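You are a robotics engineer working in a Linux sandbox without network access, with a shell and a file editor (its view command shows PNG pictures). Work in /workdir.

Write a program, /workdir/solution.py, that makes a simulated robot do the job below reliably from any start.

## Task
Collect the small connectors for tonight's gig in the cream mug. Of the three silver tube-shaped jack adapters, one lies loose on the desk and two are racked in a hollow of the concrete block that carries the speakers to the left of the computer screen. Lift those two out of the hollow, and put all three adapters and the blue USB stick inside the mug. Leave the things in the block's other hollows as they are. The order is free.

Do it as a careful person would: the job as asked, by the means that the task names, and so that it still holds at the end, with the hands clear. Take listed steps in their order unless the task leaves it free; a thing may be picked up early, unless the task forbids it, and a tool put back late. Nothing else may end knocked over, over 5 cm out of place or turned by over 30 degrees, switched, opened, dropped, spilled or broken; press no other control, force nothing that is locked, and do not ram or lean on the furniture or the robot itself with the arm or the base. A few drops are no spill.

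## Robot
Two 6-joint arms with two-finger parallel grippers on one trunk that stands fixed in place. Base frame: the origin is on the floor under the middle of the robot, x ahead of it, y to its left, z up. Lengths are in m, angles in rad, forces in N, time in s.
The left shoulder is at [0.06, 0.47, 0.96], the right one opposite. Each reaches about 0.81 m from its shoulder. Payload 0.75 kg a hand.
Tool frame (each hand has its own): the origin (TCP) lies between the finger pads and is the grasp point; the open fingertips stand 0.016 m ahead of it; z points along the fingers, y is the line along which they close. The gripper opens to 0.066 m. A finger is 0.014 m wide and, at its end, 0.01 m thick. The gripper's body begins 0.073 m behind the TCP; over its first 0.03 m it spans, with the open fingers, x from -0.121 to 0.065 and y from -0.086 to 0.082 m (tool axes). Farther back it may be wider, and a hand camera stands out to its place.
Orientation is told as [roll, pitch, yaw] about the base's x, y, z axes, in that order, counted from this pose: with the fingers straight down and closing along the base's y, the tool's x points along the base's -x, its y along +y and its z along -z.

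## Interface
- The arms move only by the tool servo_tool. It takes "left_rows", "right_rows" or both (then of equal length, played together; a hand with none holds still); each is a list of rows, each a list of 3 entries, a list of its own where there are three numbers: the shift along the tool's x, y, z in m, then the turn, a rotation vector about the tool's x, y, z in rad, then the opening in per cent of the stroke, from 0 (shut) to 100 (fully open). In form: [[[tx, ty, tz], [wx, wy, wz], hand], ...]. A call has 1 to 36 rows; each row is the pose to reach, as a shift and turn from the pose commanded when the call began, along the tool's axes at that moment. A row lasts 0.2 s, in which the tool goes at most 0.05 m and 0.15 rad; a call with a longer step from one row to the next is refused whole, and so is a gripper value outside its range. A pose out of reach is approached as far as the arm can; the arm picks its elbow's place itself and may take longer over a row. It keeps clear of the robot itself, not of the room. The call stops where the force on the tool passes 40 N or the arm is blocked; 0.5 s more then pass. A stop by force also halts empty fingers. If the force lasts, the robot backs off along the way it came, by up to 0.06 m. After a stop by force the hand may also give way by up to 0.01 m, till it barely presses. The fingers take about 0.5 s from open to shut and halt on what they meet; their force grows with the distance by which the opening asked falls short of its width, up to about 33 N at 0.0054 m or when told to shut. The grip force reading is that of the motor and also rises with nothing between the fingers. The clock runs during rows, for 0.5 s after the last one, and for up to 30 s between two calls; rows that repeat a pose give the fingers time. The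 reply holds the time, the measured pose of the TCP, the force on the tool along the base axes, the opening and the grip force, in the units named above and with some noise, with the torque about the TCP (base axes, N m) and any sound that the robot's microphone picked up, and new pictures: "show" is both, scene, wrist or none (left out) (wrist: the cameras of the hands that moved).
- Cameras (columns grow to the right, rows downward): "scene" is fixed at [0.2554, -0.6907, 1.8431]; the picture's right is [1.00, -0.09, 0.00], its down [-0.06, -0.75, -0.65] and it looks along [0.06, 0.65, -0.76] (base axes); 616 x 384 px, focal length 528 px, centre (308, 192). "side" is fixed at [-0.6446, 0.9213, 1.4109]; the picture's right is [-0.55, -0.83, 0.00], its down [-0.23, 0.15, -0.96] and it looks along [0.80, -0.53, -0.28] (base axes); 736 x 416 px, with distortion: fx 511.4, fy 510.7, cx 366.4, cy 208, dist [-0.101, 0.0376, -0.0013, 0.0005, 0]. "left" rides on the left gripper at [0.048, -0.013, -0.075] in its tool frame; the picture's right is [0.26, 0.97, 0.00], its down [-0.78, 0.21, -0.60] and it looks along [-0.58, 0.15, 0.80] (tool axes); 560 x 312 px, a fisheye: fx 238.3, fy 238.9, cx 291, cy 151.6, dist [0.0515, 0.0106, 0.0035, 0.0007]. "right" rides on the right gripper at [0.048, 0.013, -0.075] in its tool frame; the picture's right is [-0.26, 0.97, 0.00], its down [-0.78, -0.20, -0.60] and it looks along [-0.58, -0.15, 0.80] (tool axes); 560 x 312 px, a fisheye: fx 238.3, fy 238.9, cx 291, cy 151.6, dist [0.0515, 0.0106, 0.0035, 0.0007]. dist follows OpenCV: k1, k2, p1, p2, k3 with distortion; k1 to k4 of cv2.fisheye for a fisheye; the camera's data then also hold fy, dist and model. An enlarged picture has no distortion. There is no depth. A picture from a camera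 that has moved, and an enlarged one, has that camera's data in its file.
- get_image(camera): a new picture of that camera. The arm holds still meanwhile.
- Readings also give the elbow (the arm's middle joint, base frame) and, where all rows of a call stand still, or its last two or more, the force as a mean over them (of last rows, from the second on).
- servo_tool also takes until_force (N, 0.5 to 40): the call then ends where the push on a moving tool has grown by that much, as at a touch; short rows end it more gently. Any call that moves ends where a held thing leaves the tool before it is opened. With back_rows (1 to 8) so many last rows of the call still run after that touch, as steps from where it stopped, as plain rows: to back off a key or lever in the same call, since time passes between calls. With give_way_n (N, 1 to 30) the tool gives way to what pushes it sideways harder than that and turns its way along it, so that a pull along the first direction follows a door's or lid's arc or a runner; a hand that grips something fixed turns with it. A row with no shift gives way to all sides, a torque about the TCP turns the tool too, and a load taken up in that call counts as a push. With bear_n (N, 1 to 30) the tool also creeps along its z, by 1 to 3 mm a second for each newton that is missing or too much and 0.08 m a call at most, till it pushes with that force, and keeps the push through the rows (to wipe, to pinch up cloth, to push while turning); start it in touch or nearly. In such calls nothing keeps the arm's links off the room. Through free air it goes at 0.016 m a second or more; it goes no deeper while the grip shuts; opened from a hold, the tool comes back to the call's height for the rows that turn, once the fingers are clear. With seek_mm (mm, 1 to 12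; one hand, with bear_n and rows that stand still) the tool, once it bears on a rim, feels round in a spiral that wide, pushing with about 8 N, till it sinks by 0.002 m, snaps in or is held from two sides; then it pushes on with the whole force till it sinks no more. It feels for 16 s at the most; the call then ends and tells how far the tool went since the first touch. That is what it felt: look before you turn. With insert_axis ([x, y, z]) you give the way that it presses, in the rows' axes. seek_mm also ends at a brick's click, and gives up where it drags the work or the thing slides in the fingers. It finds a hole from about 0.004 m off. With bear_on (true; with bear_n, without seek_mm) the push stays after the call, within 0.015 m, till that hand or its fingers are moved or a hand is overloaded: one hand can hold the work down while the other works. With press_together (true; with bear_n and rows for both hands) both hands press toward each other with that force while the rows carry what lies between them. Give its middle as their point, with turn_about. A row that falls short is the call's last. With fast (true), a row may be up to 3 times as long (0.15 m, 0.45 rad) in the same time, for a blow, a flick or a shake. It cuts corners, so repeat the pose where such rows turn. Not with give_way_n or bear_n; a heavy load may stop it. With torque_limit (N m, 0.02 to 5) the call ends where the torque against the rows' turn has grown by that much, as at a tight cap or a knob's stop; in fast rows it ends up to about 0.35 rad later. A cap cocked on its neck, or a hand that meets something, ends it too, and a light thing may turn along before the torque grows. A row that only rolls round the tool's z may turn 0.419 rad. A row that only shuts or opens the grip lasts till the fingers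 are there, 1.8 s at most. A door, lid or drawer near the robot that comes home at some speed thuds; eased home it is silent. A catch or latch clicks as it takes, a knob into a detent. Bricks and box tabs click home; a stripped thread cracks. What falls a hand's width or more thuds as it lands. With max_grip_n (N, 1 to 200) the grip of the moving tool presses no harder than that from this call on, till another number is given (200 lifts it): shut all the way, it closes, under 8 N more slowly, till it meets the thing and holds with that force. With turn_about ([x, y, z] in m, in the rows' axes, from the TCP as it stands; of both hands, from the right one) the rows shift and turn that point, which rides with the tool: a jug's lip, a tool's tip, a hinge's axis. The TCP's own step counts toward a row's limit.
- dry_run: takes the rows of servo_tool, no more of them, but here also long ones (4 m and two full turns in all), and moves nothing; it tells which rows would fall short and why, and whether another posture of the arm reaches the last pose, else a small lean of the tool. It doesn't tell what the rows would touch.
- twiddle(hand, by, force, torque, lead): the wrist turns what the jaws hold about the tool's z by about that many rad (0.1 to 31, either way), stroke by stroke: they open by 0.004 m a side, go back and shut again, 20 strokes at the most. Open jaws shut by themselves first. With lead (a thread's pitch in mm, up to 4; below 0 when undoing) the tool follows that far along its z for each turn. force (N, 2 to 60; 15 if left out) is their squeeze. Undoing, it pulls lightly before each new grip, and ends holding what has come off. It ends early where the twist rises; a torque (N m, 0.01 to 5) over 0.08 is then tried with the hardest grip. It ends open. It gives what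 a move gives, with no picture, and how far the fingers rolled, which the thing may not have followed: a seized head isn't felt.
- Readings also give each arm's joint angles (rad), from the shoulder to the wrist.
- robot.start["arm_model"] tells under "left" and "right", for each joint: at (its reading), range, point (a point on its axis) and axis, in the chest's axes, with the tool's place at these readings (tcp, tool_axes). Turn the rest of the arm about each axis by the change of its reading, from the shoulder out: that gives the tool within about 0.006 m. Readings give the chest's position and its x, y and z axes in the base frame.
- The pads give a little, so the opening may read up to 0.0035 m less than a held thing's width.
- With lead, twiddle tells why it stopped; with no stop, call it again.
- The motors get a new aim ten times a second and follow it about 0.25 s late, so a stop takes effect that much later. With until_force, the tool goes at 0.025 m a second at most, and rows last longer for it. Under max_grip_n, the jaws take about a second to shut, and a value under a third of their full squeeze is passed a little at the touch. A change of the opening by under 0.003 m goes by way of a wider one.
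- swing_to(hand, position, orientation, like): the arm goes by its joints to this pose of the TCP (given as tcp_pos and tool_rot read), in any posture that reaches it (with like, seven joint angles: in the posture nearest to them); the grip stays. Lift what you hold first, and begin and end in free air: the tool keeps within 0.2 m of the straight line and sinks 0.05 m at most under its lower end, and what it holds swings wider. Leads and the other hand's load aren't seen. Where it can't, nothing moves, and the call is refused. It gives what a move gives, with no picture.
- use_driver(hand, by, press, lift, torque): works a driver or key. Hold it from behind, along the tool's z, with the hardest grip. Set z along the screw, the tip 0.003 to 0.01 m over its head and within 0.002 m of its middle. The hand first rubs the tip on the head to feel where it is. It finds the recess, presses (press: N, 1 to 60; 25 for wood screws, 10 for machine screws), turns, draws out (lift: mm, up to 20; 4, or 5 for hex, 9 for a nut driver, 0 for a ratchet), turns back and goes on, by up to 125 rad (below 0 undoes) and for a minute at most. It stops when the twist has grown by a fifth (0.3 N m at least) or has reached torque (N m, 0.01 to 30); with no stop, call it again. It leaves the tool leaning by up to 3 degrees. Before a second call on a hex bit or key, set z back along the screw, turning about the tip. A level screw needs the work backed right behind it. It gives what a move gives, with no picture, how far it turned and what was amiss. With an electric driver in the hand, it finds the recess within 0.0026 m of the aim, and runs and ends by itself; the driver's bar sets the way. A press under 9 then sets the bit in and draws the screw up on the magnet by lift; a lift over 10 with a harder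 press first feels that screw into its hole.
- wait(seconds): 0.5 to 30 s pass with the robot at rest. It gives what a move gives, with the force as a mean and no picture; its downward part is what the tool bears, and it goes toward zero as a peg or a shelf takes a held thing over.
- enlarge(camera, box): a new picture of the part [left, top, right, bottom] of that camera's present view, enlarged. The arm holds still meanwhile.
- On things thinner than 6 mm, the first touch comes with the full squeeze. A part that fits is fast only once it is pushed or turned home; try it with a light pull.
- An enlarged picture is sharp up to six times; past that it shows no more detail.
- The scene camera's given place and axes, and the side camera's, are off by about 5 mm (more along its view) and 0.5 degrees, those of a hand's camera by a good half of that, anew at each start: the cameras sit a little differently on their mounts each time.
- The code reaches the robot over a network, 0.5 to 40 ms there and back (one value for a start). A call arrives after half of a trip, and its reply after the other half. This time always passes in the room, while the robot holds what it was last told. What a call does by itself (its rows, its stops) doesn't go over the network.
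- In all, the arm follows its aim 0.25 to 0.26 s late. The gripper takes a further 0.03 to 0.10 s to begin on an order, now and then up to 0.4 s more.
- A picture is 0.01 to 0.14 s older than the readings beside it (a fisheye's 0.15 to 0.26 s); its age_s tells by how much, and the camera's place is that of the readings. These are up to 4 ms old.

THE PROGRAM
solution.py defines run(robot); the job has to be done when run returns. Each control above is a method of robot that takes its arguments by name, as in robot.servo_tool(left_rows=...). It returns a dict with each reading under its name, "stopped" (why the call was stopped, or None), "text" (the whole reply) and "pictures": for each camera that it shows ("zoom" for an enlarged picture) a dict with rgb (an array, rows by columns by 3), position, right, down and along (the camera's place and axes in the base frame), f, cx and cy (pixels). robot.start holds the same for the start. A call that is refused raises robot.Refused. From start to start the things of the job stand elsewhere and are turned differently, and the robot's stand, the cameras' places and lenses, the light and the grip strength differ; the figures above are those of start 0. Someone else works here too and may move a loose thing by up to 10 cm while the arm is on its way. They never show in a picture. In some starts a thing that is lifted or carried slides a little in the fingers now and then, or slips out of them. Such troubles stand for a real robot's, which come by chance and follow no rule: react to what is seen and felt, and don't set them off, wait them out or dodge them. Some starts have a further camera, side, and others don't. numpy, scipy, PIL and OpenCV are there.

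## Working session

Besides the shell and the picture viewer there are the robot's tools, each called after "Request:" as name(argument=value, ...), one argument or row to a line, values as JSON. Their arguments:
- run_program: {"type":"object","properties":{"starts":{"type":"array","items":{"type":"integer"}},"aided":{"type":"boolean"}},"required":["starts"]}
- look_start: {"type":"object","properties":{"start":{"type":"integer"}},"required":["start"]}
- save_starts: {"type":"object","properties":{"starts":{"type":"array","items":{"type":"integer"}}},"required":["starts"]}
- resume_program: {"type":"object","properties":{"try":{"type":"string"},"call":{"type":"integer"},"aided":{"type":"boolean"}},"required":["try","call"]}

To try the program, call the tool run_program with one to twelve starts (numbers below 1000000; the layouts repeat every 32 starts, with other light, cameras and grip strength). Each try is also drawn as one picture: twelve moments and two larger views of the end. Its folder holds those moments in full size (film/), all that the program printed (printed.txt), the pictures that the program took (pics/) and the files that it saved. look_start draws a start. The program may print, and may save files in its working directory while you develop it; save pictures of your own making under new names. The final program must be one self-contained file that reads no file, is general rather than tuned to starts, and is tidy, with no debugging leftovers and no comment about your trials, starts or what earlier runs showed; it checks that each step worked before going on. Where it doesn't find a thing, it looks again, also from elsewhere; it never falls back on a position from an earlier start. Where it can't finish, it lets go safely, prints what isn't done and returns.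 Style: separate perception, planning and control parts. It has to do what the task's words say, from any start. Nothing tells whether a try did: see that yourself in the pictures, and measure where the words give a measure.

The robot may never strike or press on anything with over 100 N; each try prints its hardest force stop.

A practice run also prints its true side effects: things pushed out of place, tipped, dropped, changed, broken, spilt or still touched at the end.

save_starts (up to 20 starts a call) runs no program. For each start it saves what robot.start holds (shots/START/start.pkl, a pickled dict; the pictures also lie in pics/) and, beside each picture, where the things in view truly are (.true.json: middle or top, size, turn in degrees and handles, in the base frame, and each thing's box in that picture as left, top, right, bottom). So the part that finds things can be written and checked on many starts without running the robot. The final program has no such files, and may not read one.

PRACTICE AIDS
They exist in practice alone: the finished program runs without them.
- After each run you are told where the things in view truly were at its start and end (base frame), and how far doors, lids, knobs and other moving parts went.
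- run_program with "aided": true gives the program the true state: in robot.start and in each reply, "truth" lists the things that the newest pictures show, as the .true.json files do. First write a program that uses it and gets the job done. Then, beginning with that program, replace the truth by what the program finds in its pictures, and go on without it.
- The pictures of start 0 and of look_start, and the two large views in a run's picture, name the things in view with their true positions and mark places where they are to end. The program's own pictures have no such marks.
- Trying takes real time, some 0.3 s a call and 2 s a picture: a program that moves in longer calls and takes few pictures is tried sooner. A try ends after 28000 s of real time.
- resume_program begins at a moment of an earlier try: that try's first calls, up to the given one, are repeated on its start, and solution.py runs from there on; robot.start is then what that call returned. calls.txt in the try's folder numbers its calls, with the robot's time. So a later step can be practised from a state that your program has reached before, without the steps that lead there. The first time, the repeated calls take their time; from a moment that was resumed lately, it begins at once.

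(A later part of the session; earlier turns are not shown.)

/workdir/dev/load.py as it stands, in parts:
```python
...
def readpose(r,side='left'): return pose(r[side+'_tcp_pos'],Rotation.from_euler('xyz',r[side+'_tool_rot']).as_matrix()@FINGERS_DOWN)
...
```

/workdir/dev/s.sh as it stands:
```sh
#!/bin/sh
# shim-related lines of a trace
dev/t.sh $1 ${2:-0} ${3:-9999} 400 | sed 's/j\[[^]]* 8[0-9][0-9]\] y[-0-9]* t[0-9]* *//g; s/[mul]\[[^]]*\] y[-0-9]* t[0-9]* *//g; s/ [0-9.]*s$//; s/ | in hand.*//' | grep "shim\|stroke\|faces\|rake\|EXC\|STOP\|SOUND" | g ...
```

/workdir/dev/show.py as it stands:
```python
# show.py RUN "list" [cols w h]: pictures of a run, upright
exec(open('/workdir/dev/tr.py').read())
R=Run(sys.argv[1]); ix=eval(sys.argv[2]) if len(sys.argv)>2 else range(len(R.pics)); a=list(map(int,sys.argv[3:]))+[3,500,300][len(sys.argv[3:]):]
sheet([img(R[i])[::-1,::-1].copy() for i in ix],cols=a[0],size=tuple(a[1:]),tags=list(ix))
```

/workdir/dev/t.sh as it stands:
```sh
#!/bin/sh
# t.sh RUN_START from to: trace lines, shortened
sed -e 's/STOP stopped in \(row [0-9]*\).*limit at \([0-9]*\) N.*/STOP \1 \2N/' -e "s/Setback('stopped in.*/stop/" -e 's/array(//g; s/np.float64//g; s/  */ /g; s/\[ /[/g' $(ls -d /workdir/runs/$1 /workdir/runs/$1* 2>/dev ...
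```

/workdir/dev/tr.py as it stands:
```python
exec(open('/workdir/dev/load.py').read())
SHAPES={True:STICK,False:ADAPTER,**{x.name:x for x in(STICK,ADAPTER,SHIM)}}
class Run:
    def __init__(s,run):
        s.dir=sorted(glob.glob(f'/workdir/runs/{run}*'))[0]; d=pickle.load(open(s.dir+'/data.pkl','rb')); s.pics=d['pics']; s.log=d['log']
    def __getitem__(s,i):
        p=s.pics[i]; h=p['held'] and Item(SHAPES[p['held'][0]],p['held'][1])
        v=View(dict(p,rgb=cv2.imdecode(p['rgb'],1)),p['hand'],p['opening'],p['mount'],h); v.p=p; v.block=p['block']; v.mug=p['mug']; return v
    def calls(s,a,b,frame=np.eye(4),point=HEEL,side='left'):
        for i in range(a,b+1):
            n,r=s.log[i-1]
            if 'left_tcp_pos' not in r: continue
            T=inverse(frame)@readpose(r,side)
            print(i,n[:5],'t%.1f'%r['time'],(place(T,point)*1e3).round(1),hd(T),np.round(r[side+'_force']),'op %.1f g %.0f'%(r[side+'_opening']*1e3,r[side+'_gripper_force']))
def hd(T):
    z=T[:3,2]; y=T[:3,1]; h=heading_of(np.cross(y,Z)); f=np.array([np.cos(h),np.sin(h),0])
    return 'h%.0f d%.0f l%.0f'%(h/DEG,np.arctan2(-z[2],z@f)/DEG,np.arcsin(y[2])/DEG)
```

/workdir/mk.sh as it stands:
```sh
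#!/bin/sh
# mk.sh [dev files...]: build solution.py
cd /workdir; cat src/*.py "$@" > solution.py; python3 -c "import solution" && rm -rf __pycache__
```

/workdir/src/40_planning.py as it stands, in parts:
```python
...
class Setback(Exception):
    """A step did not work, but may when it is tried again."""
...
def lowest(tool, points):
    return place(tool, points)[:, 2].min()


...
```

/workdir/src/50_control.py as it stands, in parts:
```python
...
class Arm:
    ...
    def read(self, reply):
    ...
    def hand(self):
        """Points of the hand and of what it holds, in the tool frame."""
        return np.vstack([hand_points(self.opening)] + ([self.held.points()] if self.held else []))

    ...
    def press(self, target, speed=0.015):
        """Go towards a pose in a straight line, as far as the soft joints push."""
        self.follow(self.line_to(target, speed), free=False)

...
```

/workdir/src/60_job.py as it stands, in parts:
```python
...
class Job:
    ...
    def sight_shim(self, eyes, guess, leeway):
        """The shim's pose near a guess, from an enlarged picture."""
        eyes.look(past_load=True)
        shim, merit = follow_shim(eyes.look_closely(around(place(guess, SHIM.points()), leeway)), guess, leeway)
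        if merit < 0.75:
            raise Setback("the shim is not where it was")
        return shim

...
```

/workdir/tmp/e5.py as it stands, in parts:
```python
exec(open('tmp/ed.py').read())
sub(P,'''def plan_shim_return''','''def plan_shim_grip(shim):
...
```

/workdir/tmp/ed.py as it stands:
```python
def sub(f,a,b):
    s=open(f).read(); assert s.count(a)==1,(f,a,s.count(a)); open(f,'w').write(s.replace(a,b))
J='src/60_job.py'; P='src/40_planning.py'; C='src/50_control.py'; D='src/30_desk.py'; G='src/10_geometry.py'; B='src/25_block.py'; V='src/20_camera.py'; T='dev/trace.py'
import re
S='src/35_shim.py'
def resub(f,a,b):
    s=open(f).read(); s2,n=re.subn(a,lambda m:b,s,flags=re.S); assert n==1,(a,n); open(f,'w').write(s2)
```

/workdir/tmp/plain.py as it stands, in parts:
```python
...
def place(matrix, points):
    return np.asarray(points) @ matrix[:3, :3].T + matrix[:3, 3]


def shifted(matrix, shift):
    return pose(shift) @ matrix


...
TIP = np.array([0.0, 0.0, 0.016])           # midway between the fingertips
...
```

Request:
resume_program(
  try="045_start233",
  call=92,
  aided=true,
)

```text
start 233: the program ran to its end; ended at 1032 s after 498 calls; force stops 0; side effects: none; picture: runs/064_start233/film.png
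truly, at the start (base frame, m): jack adapter middle [0.692, 0.333, 1.0], turned -58.0 degrees; mug middle [0.485, 0.039, 0.847], turned -140.0 degrees; jack adapter middle [0.714, 0.3, 1.0], turned -60.0 degrees; jack adapter middle [0.524, 0.18, 0.806], turned -90.0 degrees; usb stick middle [0.596, 0.12, 0.804], turned -90.0 degrees; ctrl key middle [0.49, -0.239, 0.807], slid to -0.0 (shut 0.0, open 0.002); piano f 2 key middle [0.441, -0.069, 0.73], turned to -0.0 degrees (shut 0.0, open 3.0); piano g 2 key middle [0.442, -0.093, 0.73], turned to -0.0 degrees (shut 0.0, open 3.0); piano e 2 key middle [0.442, -0.047, 0.73], turned to -0.0 degrees (shut 0.0, open 3.0); piano a 2 key middle [0.442, -0.117, 0.73], turned to -0.0 degrees (shut 0.0, open 3.0); fn key middle [0.489, -0.263, 0.807], slid to -0.0 (shut 0.0, open 0.002); piano b 2 key middle [0.441, -0.141, 0.73], turned to -0.0 degrees (shut 0.0, open 3.0); piano d 2 key middle [0.443, -0.022, 0.731], turned to -0.0 degrees (shut 0.0, open 3.0); shift key middle [0.508, -0.249, 0.809], slid to -0.0 (shut 0.0, open 0.002); piano c 2 key middle [0.442, 0.002, 0.73], turned to -0.0 degrees (shut 0.0, open 3.0); piano c 3 key middle [0.442, -0.163, 0.73], turned to -0.0 degrees (shut 0.0, open 3.0)
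truly, at the end (base frame, m): mug middle [0.485, 0.039, 0.847], turned -140.0 degrees; jack adapter middle [0.503, 0.051, 0.813], turned -109.0 degrees; usb stick middle [0.504, 0.054, 0.822], turned -118.0 degrees; recorder play button middle [0.618, 0.31, 0.875], slid to -0.0 (shut 0.0, open 0.002); recorder check button middle [0.614, 0.328, 0.875], slid to -0.0 (shut 0.0, open 0.002); recorder record button middle [0.622, 0.292, 0.875], slid to -0.0 (shut 0.0, open 0.002); recorder new button middle [0.61, 0.346, 0.875], slid to -0.0 (shut 0.0, open 0.002); recorder power button middle [0.606, 0.364, 0.875], slid to -0.0 (shut 0.0, open 0.002); portable recorder middle [0.638, 0.333, 0.848], turned -78.0 degrees; pocket tuner middle [0.761, 0.226, 1.013], turned -59.0 degrees; right key middle [0.482, -0.549, 0.807], slid to -0.0 (shut 0.0, open 0.002); down key middle [0.482, -0.53, 0.807], slid to -0.0 (shut 0.0, open 0.002); piano c 2 key middle [0.442, 0.002, 0.73], turned to -0.0 degrees (shut 0.0, open 3.0); pad 0 key middle [0.481, -0.581, 0.807], slid to -0.0 (shut 0.0, open 0.002); left key middle [0.483, -0.511, 0.807], slid to -0.0 (shut 0.0, open 0.002); pad dot key middle [0.48, -0.609, 0.807], slid to -0.0 (shut 0.0, open 0.002)
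truly, parts that move: ctrl key slides from 0 (shut) to 2 (open) mm: -0 at the start, -0 to -0 on the way, -0 at the end; piano f 2 key turns from 0 (shut) to 3 (open) degrees: -0 at the start, -0 to -0 on the way, -0 at the end; piano g 2 key turns from 0 (shut) to 3 (open) degrees: -0 at the start, -0 to -0 on the way, -0 at the end; piano e 2 key turns from 0 (shut) to 3 (open) degrees: -0 at the start, -0 to -0 on the way, -0 at the end; piano a 2 key turns from 0 (shut) to 3 (open) degrees: -0 at the start, -0 to -0 on the way, -0 at the end; fn key slides from 0 (shut) to 2 (open) mm: -0 at the start, -0 to -0 on the way, -0 at the end; piano b 2 key turns from 0 (shut) to 3 (open) degrees: -0 at the start, -0 to -0 on the way, -0 at the end; piano d 2 key turns from 0 (shut) to 3 (open) degrees: -0 at the start, -0 to -0 on the way, -0 at the end
045_start233:92:2
Setback: the fingers did not get the shim
Setback: the shim is not where it was
A jack adapter is in the mug.
A jack adapter is in the mug.
A USB stick is in the mug.
All four connectors are in the mug.
```

```bash
cd /workdir; dev/s.sh 064 | head -60
```

```text
15 find_barrel_faces p6 0.75[55.7 -16.1 5.8] 0.32[51. -21.6 7.2] 0.30[131.9 4. 6.9] j[756 321 1000] y-71 t90
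18 take_shim
21 find_shim p7 [749.5 -220.3 981.5] h84.4 p-1.5 r-0.8 0.89
25 sight_shim p9 [731.7 -227.8 988.1] h78.6 p-4.7 r-2.4
25 plan_rake p9 ('h19 d26 l-5 0.013 way [-43.1 8.5 -0. ]', 'hold 0.118')
45 sight_shim p11 [714.2 -215.8 985.2] h79.3 p-3.3 r-4.1
45 plan_rake p11 ('h19 d24 l-5 0.000 way [-43.2 8. -0. ]', 'hold 0.098')
65 sight_shim p13 [704. -211.2 987.3] h78.0 p-3.1 r-4.6
65 plan_rake p13 ('h18 d27 l-5 0.000 way [-42.6 8.8 -0. ]', 'hold 0.086')
80 sight_shim p15 [697.5 -209.4 992.2] h76.6 p-4.3 r-3.5
80 plan_rake p15 ('h17 d29 l-5 0.000 way [-36.1 8.5 -0. ]', 'hold 0.083')
98 sight_shim p17 [704.1 -208.7 989.4] h78.1 p-3.3 r-4.2
98 plan_shim_grip p17 h-27 d40 l0 0.033
102 sight_shim p19 [701.2 -219.5 977.9] h75.0 p-3.0 r-4.3
102 plan_shim_grip p19 h-27 d40 l0 0.020
118 EXC in grip_shim Setback('the fingers did not get the shim')
120 take_shim
123 find_shim p21 [709.7 -213.3 983.3] h70.5 p-2.4 r-1.3 1.00
127 sight_shim p23 [711.5 -212.4 984.5] h72.5 p-1.8 r-4.8
127 plan_rake p23 ('h12 d23 l-4 0.000 way [-41.8 13.1 -0. ]', 'hold 0.079')
144 sight_shim p25 [719.3 -207.8 983.5] h75.2 p-0.7 r-6.4
144 plan_rake p25 ('h15 d21 l-4 0.000 way [-42.3 11.1 -0. ]', 'hold 0.087')
157 sight_shim p27 [707.6 -207.5 988.4] h71.7 p-2.6 r-5.3
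157 plan_rake p27 ('h12 d23 l-5 0.000 way [-41.7 13.6 -0. ]', 'hold 0.076')
180 sight_shim p29 [706.2 -203.3 983.1] h72.0 p-0.9 r-6.4
180 plan_rake p29 ('h12 d23 l-4 0.000 way [-38.4 12.4 -0. ]', 'hold 0.069')
191 sight_shim p31 [701. -200.9 986.3] h71.0 p-1.8 r-5.6
191 plan_shim_grip p31 h-27 d40 l0 0.020
195 sight_shim p33 [697.7 -212.1 977.8] h66.7 p-1.8 r-6.8
195 plan_shim_grip p33 h-21 d40 l0 0.012
212 grip_shim p34 op 16.9 j[756 321 1000] y-71 t90 w[740 -168 973] y-135 t0 
214 pass_shim
222 EXC in sight_shim Setback('the shim is not where it was')
223 pass_shim
231 sight_shim p38 [314.5 -81. 1088.5] h99.1 p1.7 r0.8
234 sight_shim p40 [315.7 -82.3 1090.9] h99.1 p1.6 r1.7
239 sight_shim p42 [316.8 -82.7 1093.2] h99.0 p1.8 r2.1
245 grip_shim p42 op 17.2 w[319 -13 1104] y-79 t7
259 find_barrel_faces p49 0.68[53.4 -15.8 5.4] j[756 321 1000] y-71 t90 w[599 260 1041] y28 t19
260 sight_held_shim p50 [-1. 0.1 126. 127.3 -0.1 -127.3]
260 plan_stroke p50 [('h0 d17 l0', [85.8, -15.8, 18.1]), 'slope 17.0'), ('h0 d20 l0', [85.9, -15.8, 8.1]), 'slope 20.0'), ('h0 d20 l0', [38.5, -15.8, 
298 find_barrel_faces p62 0.64[19.3 -20.4 5.8] j[727 303 1000] y-65 t90 w[602 258 1042] y28 t18
298 pass_shim
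306 sight_shim p64 [340.6 -60. 1102.5] h93.2 p3.3 r-1.7
309 sight_shim p66 [338.3 -60.3 1103.9] h93.5 p3.6 r-3.2
313 sight_shim p68 [336.4 -60.2 1105.9] h93.6 p3.5 r-7.1
316 grip_shim p68 op 17.0 j[727 303 1000] y-65 t90 w[337 0 1116] y-89 t5
318 lay_shim_back
318 plan_shim_return p68 [677.8 -229.7 986.7] h56.6 p-3.5 r-4.0
342 find_barrel_faces p75 0.72[17.8 -20.4 6.1] 0.30[113.7 -3.3 5.9] j[727 303 1000] y-65 t90
391 find_barrel_faces p87
441 SOUND ['heard: thud']
```

```bash
cd /workdir && cat > tmp/a.py <<'EOF'
exec(open('dev/tr.py').read())
R=Run('063'); R.calls(233,243,point=TIP); print(); R.calls(256,268,point=TIP)
EOF
python3 tmp/a.py | cut -c1-100; dev/t.sh 064 214 232 120; python3 dev/show.py 064 "35,36,37,38" 2 560 312
```

```text
234 servo t605.7 [596.7 118.1 819.5] h-177 d110 l4 [ 18. -13.  -2.] op 36.0 g 0
235 servo t607.4 [593.5 120.1 816.2] h-177 d110 l4 [ 16. -11.  -3.] op 36.0 g 0
236 servo t609.0 [594.6 119.8 826.4] h-177 d110 l4 [-10.   8.  -2.] op 36.0 g 0
237 servo t610.5 [595.3 120.1 823.3] h-177 d110 l4 [-25.  18.   0.] op 36.0 g 0
238 servo t612.0 [599.7 120.6 821.9] h-176 d111 l4 [-23.  16.   1.] op 36.0 g 0
239 servo t613.6 [598.9 118.5 821.3] h-177 d111 l4 [-6.  5.  2.] op 36.0 g 0
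241 servo t615.6 [597.5 118.8 816.9] h-176 d110 l4 [-12.   9.   3.] op 36.0 g 0
242 servo t616.9 [597.2 118.4 816.5] h-176 d110 l4 [-1.  1.  3.] op 0.0 g 17
243 servo t618.3 [596.  118.1 811.5] h-177 d110 l4 [ 12. -10.   1.] op 36.0 g 0

256 servo t653.5 [594.8 116.4 822.8] h-177 d110 l4 [ 6. -5.  0.] op 36.2 g 0
257 servo t655.0 [593.6 118.7 821.3] h-177 d110 l4 [-18.  14.  -3.] op 36.2 g 0
258 servo t656.6 [594.9 118.8 820.7] h-177 d110 l4 [ 20. -13.   0.] op 36.2 g 0
259 servo t658.1 [594.1 119.6 821. ] h-177 d110 l4 [-1.  2. -2.] op 36.2 g 0
260 servo t659.6 [593.5 120.  818.3] h-176 d110 l3 [-7.  7.  3.] op 36.2 g 0
261 servo t661.2 [595.9 119.6 816.5] h-176 d110 l4 [-9.  6.  4.] op 36.2 g 0
262 servo t662.7 [594.6 120.9 810.5] h-176 d109 l4 [-26.  18.   0.] op 36.2 g 0
263 servo t664.2 [596.6 120.1 806.6] h-176 d109 l3 [-27.  20.   1.] op 36.2 g 0
264 servo t665.8 [599.3 119.1 804.7] h-177 d110 l4 [-27.  18.   2.] op 36.2 g 0
265 servo t667.1 [600.4 118.2 804.8] h-177 d110 l4 [-17.  11.   4.] op 36.4 g 0
266 servo t668.7 [600.4 118.2 804.7] h-177 d110 l4 [-2. -1.  8.] op 36.4 g 0
268 servo t670.5 [602.5 116.1 805.3] h-177 d111 l5 [ 6. -5.  6.] op 35.8 g 0
214 pass_shim
222 follow_shim p36 0.75 1.8s
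222 EXC in sight_shim Setback('the shim is not where it was')
223 pass_shim
231 follow_shim p38 0.82 1.7s
231 sight_shim p38 [314.5 -81. 1088.5] h99.1 p1.7 r0.8 | in hand [78.3 -15.7 10.1 -1.2 1.8 0.8]
```

View /workdir/tmp/z.png

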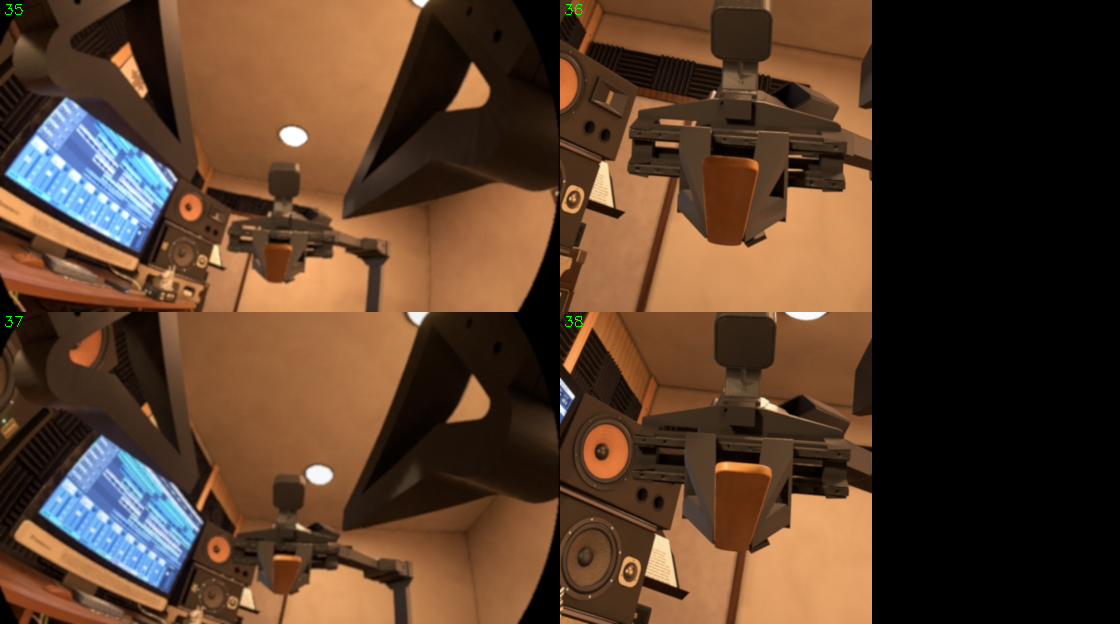

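```bash
cd /workdir && cat > tmp/e6.py <<'EOF'
exec(open('tmp/ed.py').read())
resub(C,r'        start, hand = self.tool, self.hand\(\)\n.*?        raise Setback\("the fingers met nothing"\)','''        start, hand, levels = self.tool, self.hand(), []
        for depth in np.arange(0.003, farthest, 0.003):
            goal = shifted(start, -depth * way / way[2])
            self.press(goal)
            levels.append(lowest(self.tool, hand))
            if len(levels) > 2 and levels[-1] - lowest(goal, hand) > 0.0035 and np.ptp(levels[-3:]) < 0.0016:
                return levels[-1]
        raise Setback("the fingers met nothing")''')
sub(J,'''        if merit < 0.75:
            raise Setback("the shim is not''','''        if merit < 0.7:
            raise Setback("the shim is not''')
EOF
python3 tmp/e6.py; cat > tmp/td.py <<'EOF'
# how would the new touch rule have fared: last level steps of earlier touch-downs
exec(open('dev/tr.py').read())
import re
out=[]
for d in sorted(glob.glob('runs/045_*')+glob.glob('runs/05[89]_*')+glob.glob('runs/06[1-4]_*')):
    R=Run(d.split('/')[-1])
    for l in open(d+'/trace.txt'):
        m=re.match(r'(\d+)\s+touch_down p\d+ ([\d.]+)',l)
        if m:
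            c=int(m[1]); side='left' if float(m[2])<900 else 'right'
            z=[place(readpose(r,side),TIP)[2]*1e3 for n,r in R.log[c-4:c] if 'left_tcp_pos' in r]
            out.append((side[0],np.round(np.diff(z),1),round(R.log[c-1][1][side+'_force'][2])))
for s,dz,f in out:
    if s=='l': print(dz,f,end=' | ')
EOF
python3 tmp/td.py
```

```text
[-3.3 -0.1 -0.1] 18 | [-0.9 -1.5 -0.2] 14 | [-3.2 -0.1  0.1] 7 | [-1.6 -0.2  0. ] 15 | [-3.1 -0.1 -0.1] 16 | [-1.5 -1.   0. ] 8 | [-2.8  0.4 -0.1] 10 | [-4.8  0.2  0. ] 8 | [-4.3 -0.1  0.3] 9 | [-2.1 -0.3  0.2] 7 | [-3.3  0.  -0.3] 6 | [-1.9 -0.1  0.1] 14 | [-3.8 -0.8  0.1] 14 | [-4.4 -0.1  0. ] 9 | [-3.3  0.  -0.2] 13 | [-4.2 -1.1  0. ] 8 | [-1.9  0.2  0. ] 8 | [-3.1 -2.  -0.1] 4 | [-3.4 -0.2  0.2] 9 | [-2.8 -2.2 -0.2] 12 | [-1.2 -0.5  0.4] 7 | [-2.7 -0.1  0.1] 7 | [-3.5 -0.2  0. ] 6 | [-2.8 -0.6  0. ] 13 | [-2.6 -0.3  0.2] 8 | [-1.4 -0.4  0. ] 7 | [-0.3  0.  -0.1] 10 | [-2.6  0.1  0. ] 11 | [-2.4  0.   0. ] 5 | [ 0.  -1.8 -0.3] 6 | [-3.5 -0.2  0.5] 7 | [-5.3 -0.1 -0.1] 7 | [-4.3 -0.7  0.2] 8 | [-1.5 -1.8  0.3] 7 | [-2.7 -1.9  0. ] 8 | [-3.9  0.3  0. ] 13 | [-5.2 -0.  -0.1] 17 | [-3.4 -0.1  0.3] 4 | [-1.8 -2.7 -0.2] 11 | [-2.5 -1.1  0.4] 11 | [-3.5 -1.9  0. ] 10 | [-0.5  0.5 -0.2] 4 | [-1.6 -0.3  0.4] 9 | [-1.5 -1.  -0.2] 9 | [-1.9  0.  -0.3] 7 | [-2.4 -0.2 -0. ] 12 | [-3.9 -0.7  0.1] 6 | [-4.3 -0.1 -0.2] 13 | [-3.1 -1.3 -0.7] 2 | [-2.   0.1 -0.1] 8 | [-2.8 -0.3  0.1] 9 | [-2.6 -1.8  0. ] 8 | [-4.8 -2.1  0.2] 4 | [-3.7 -0.8 -0.3] 6 | 
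```

```bash
cd /workdir && ./mk.sh dev/trace.py
```

```text
(no output)
```

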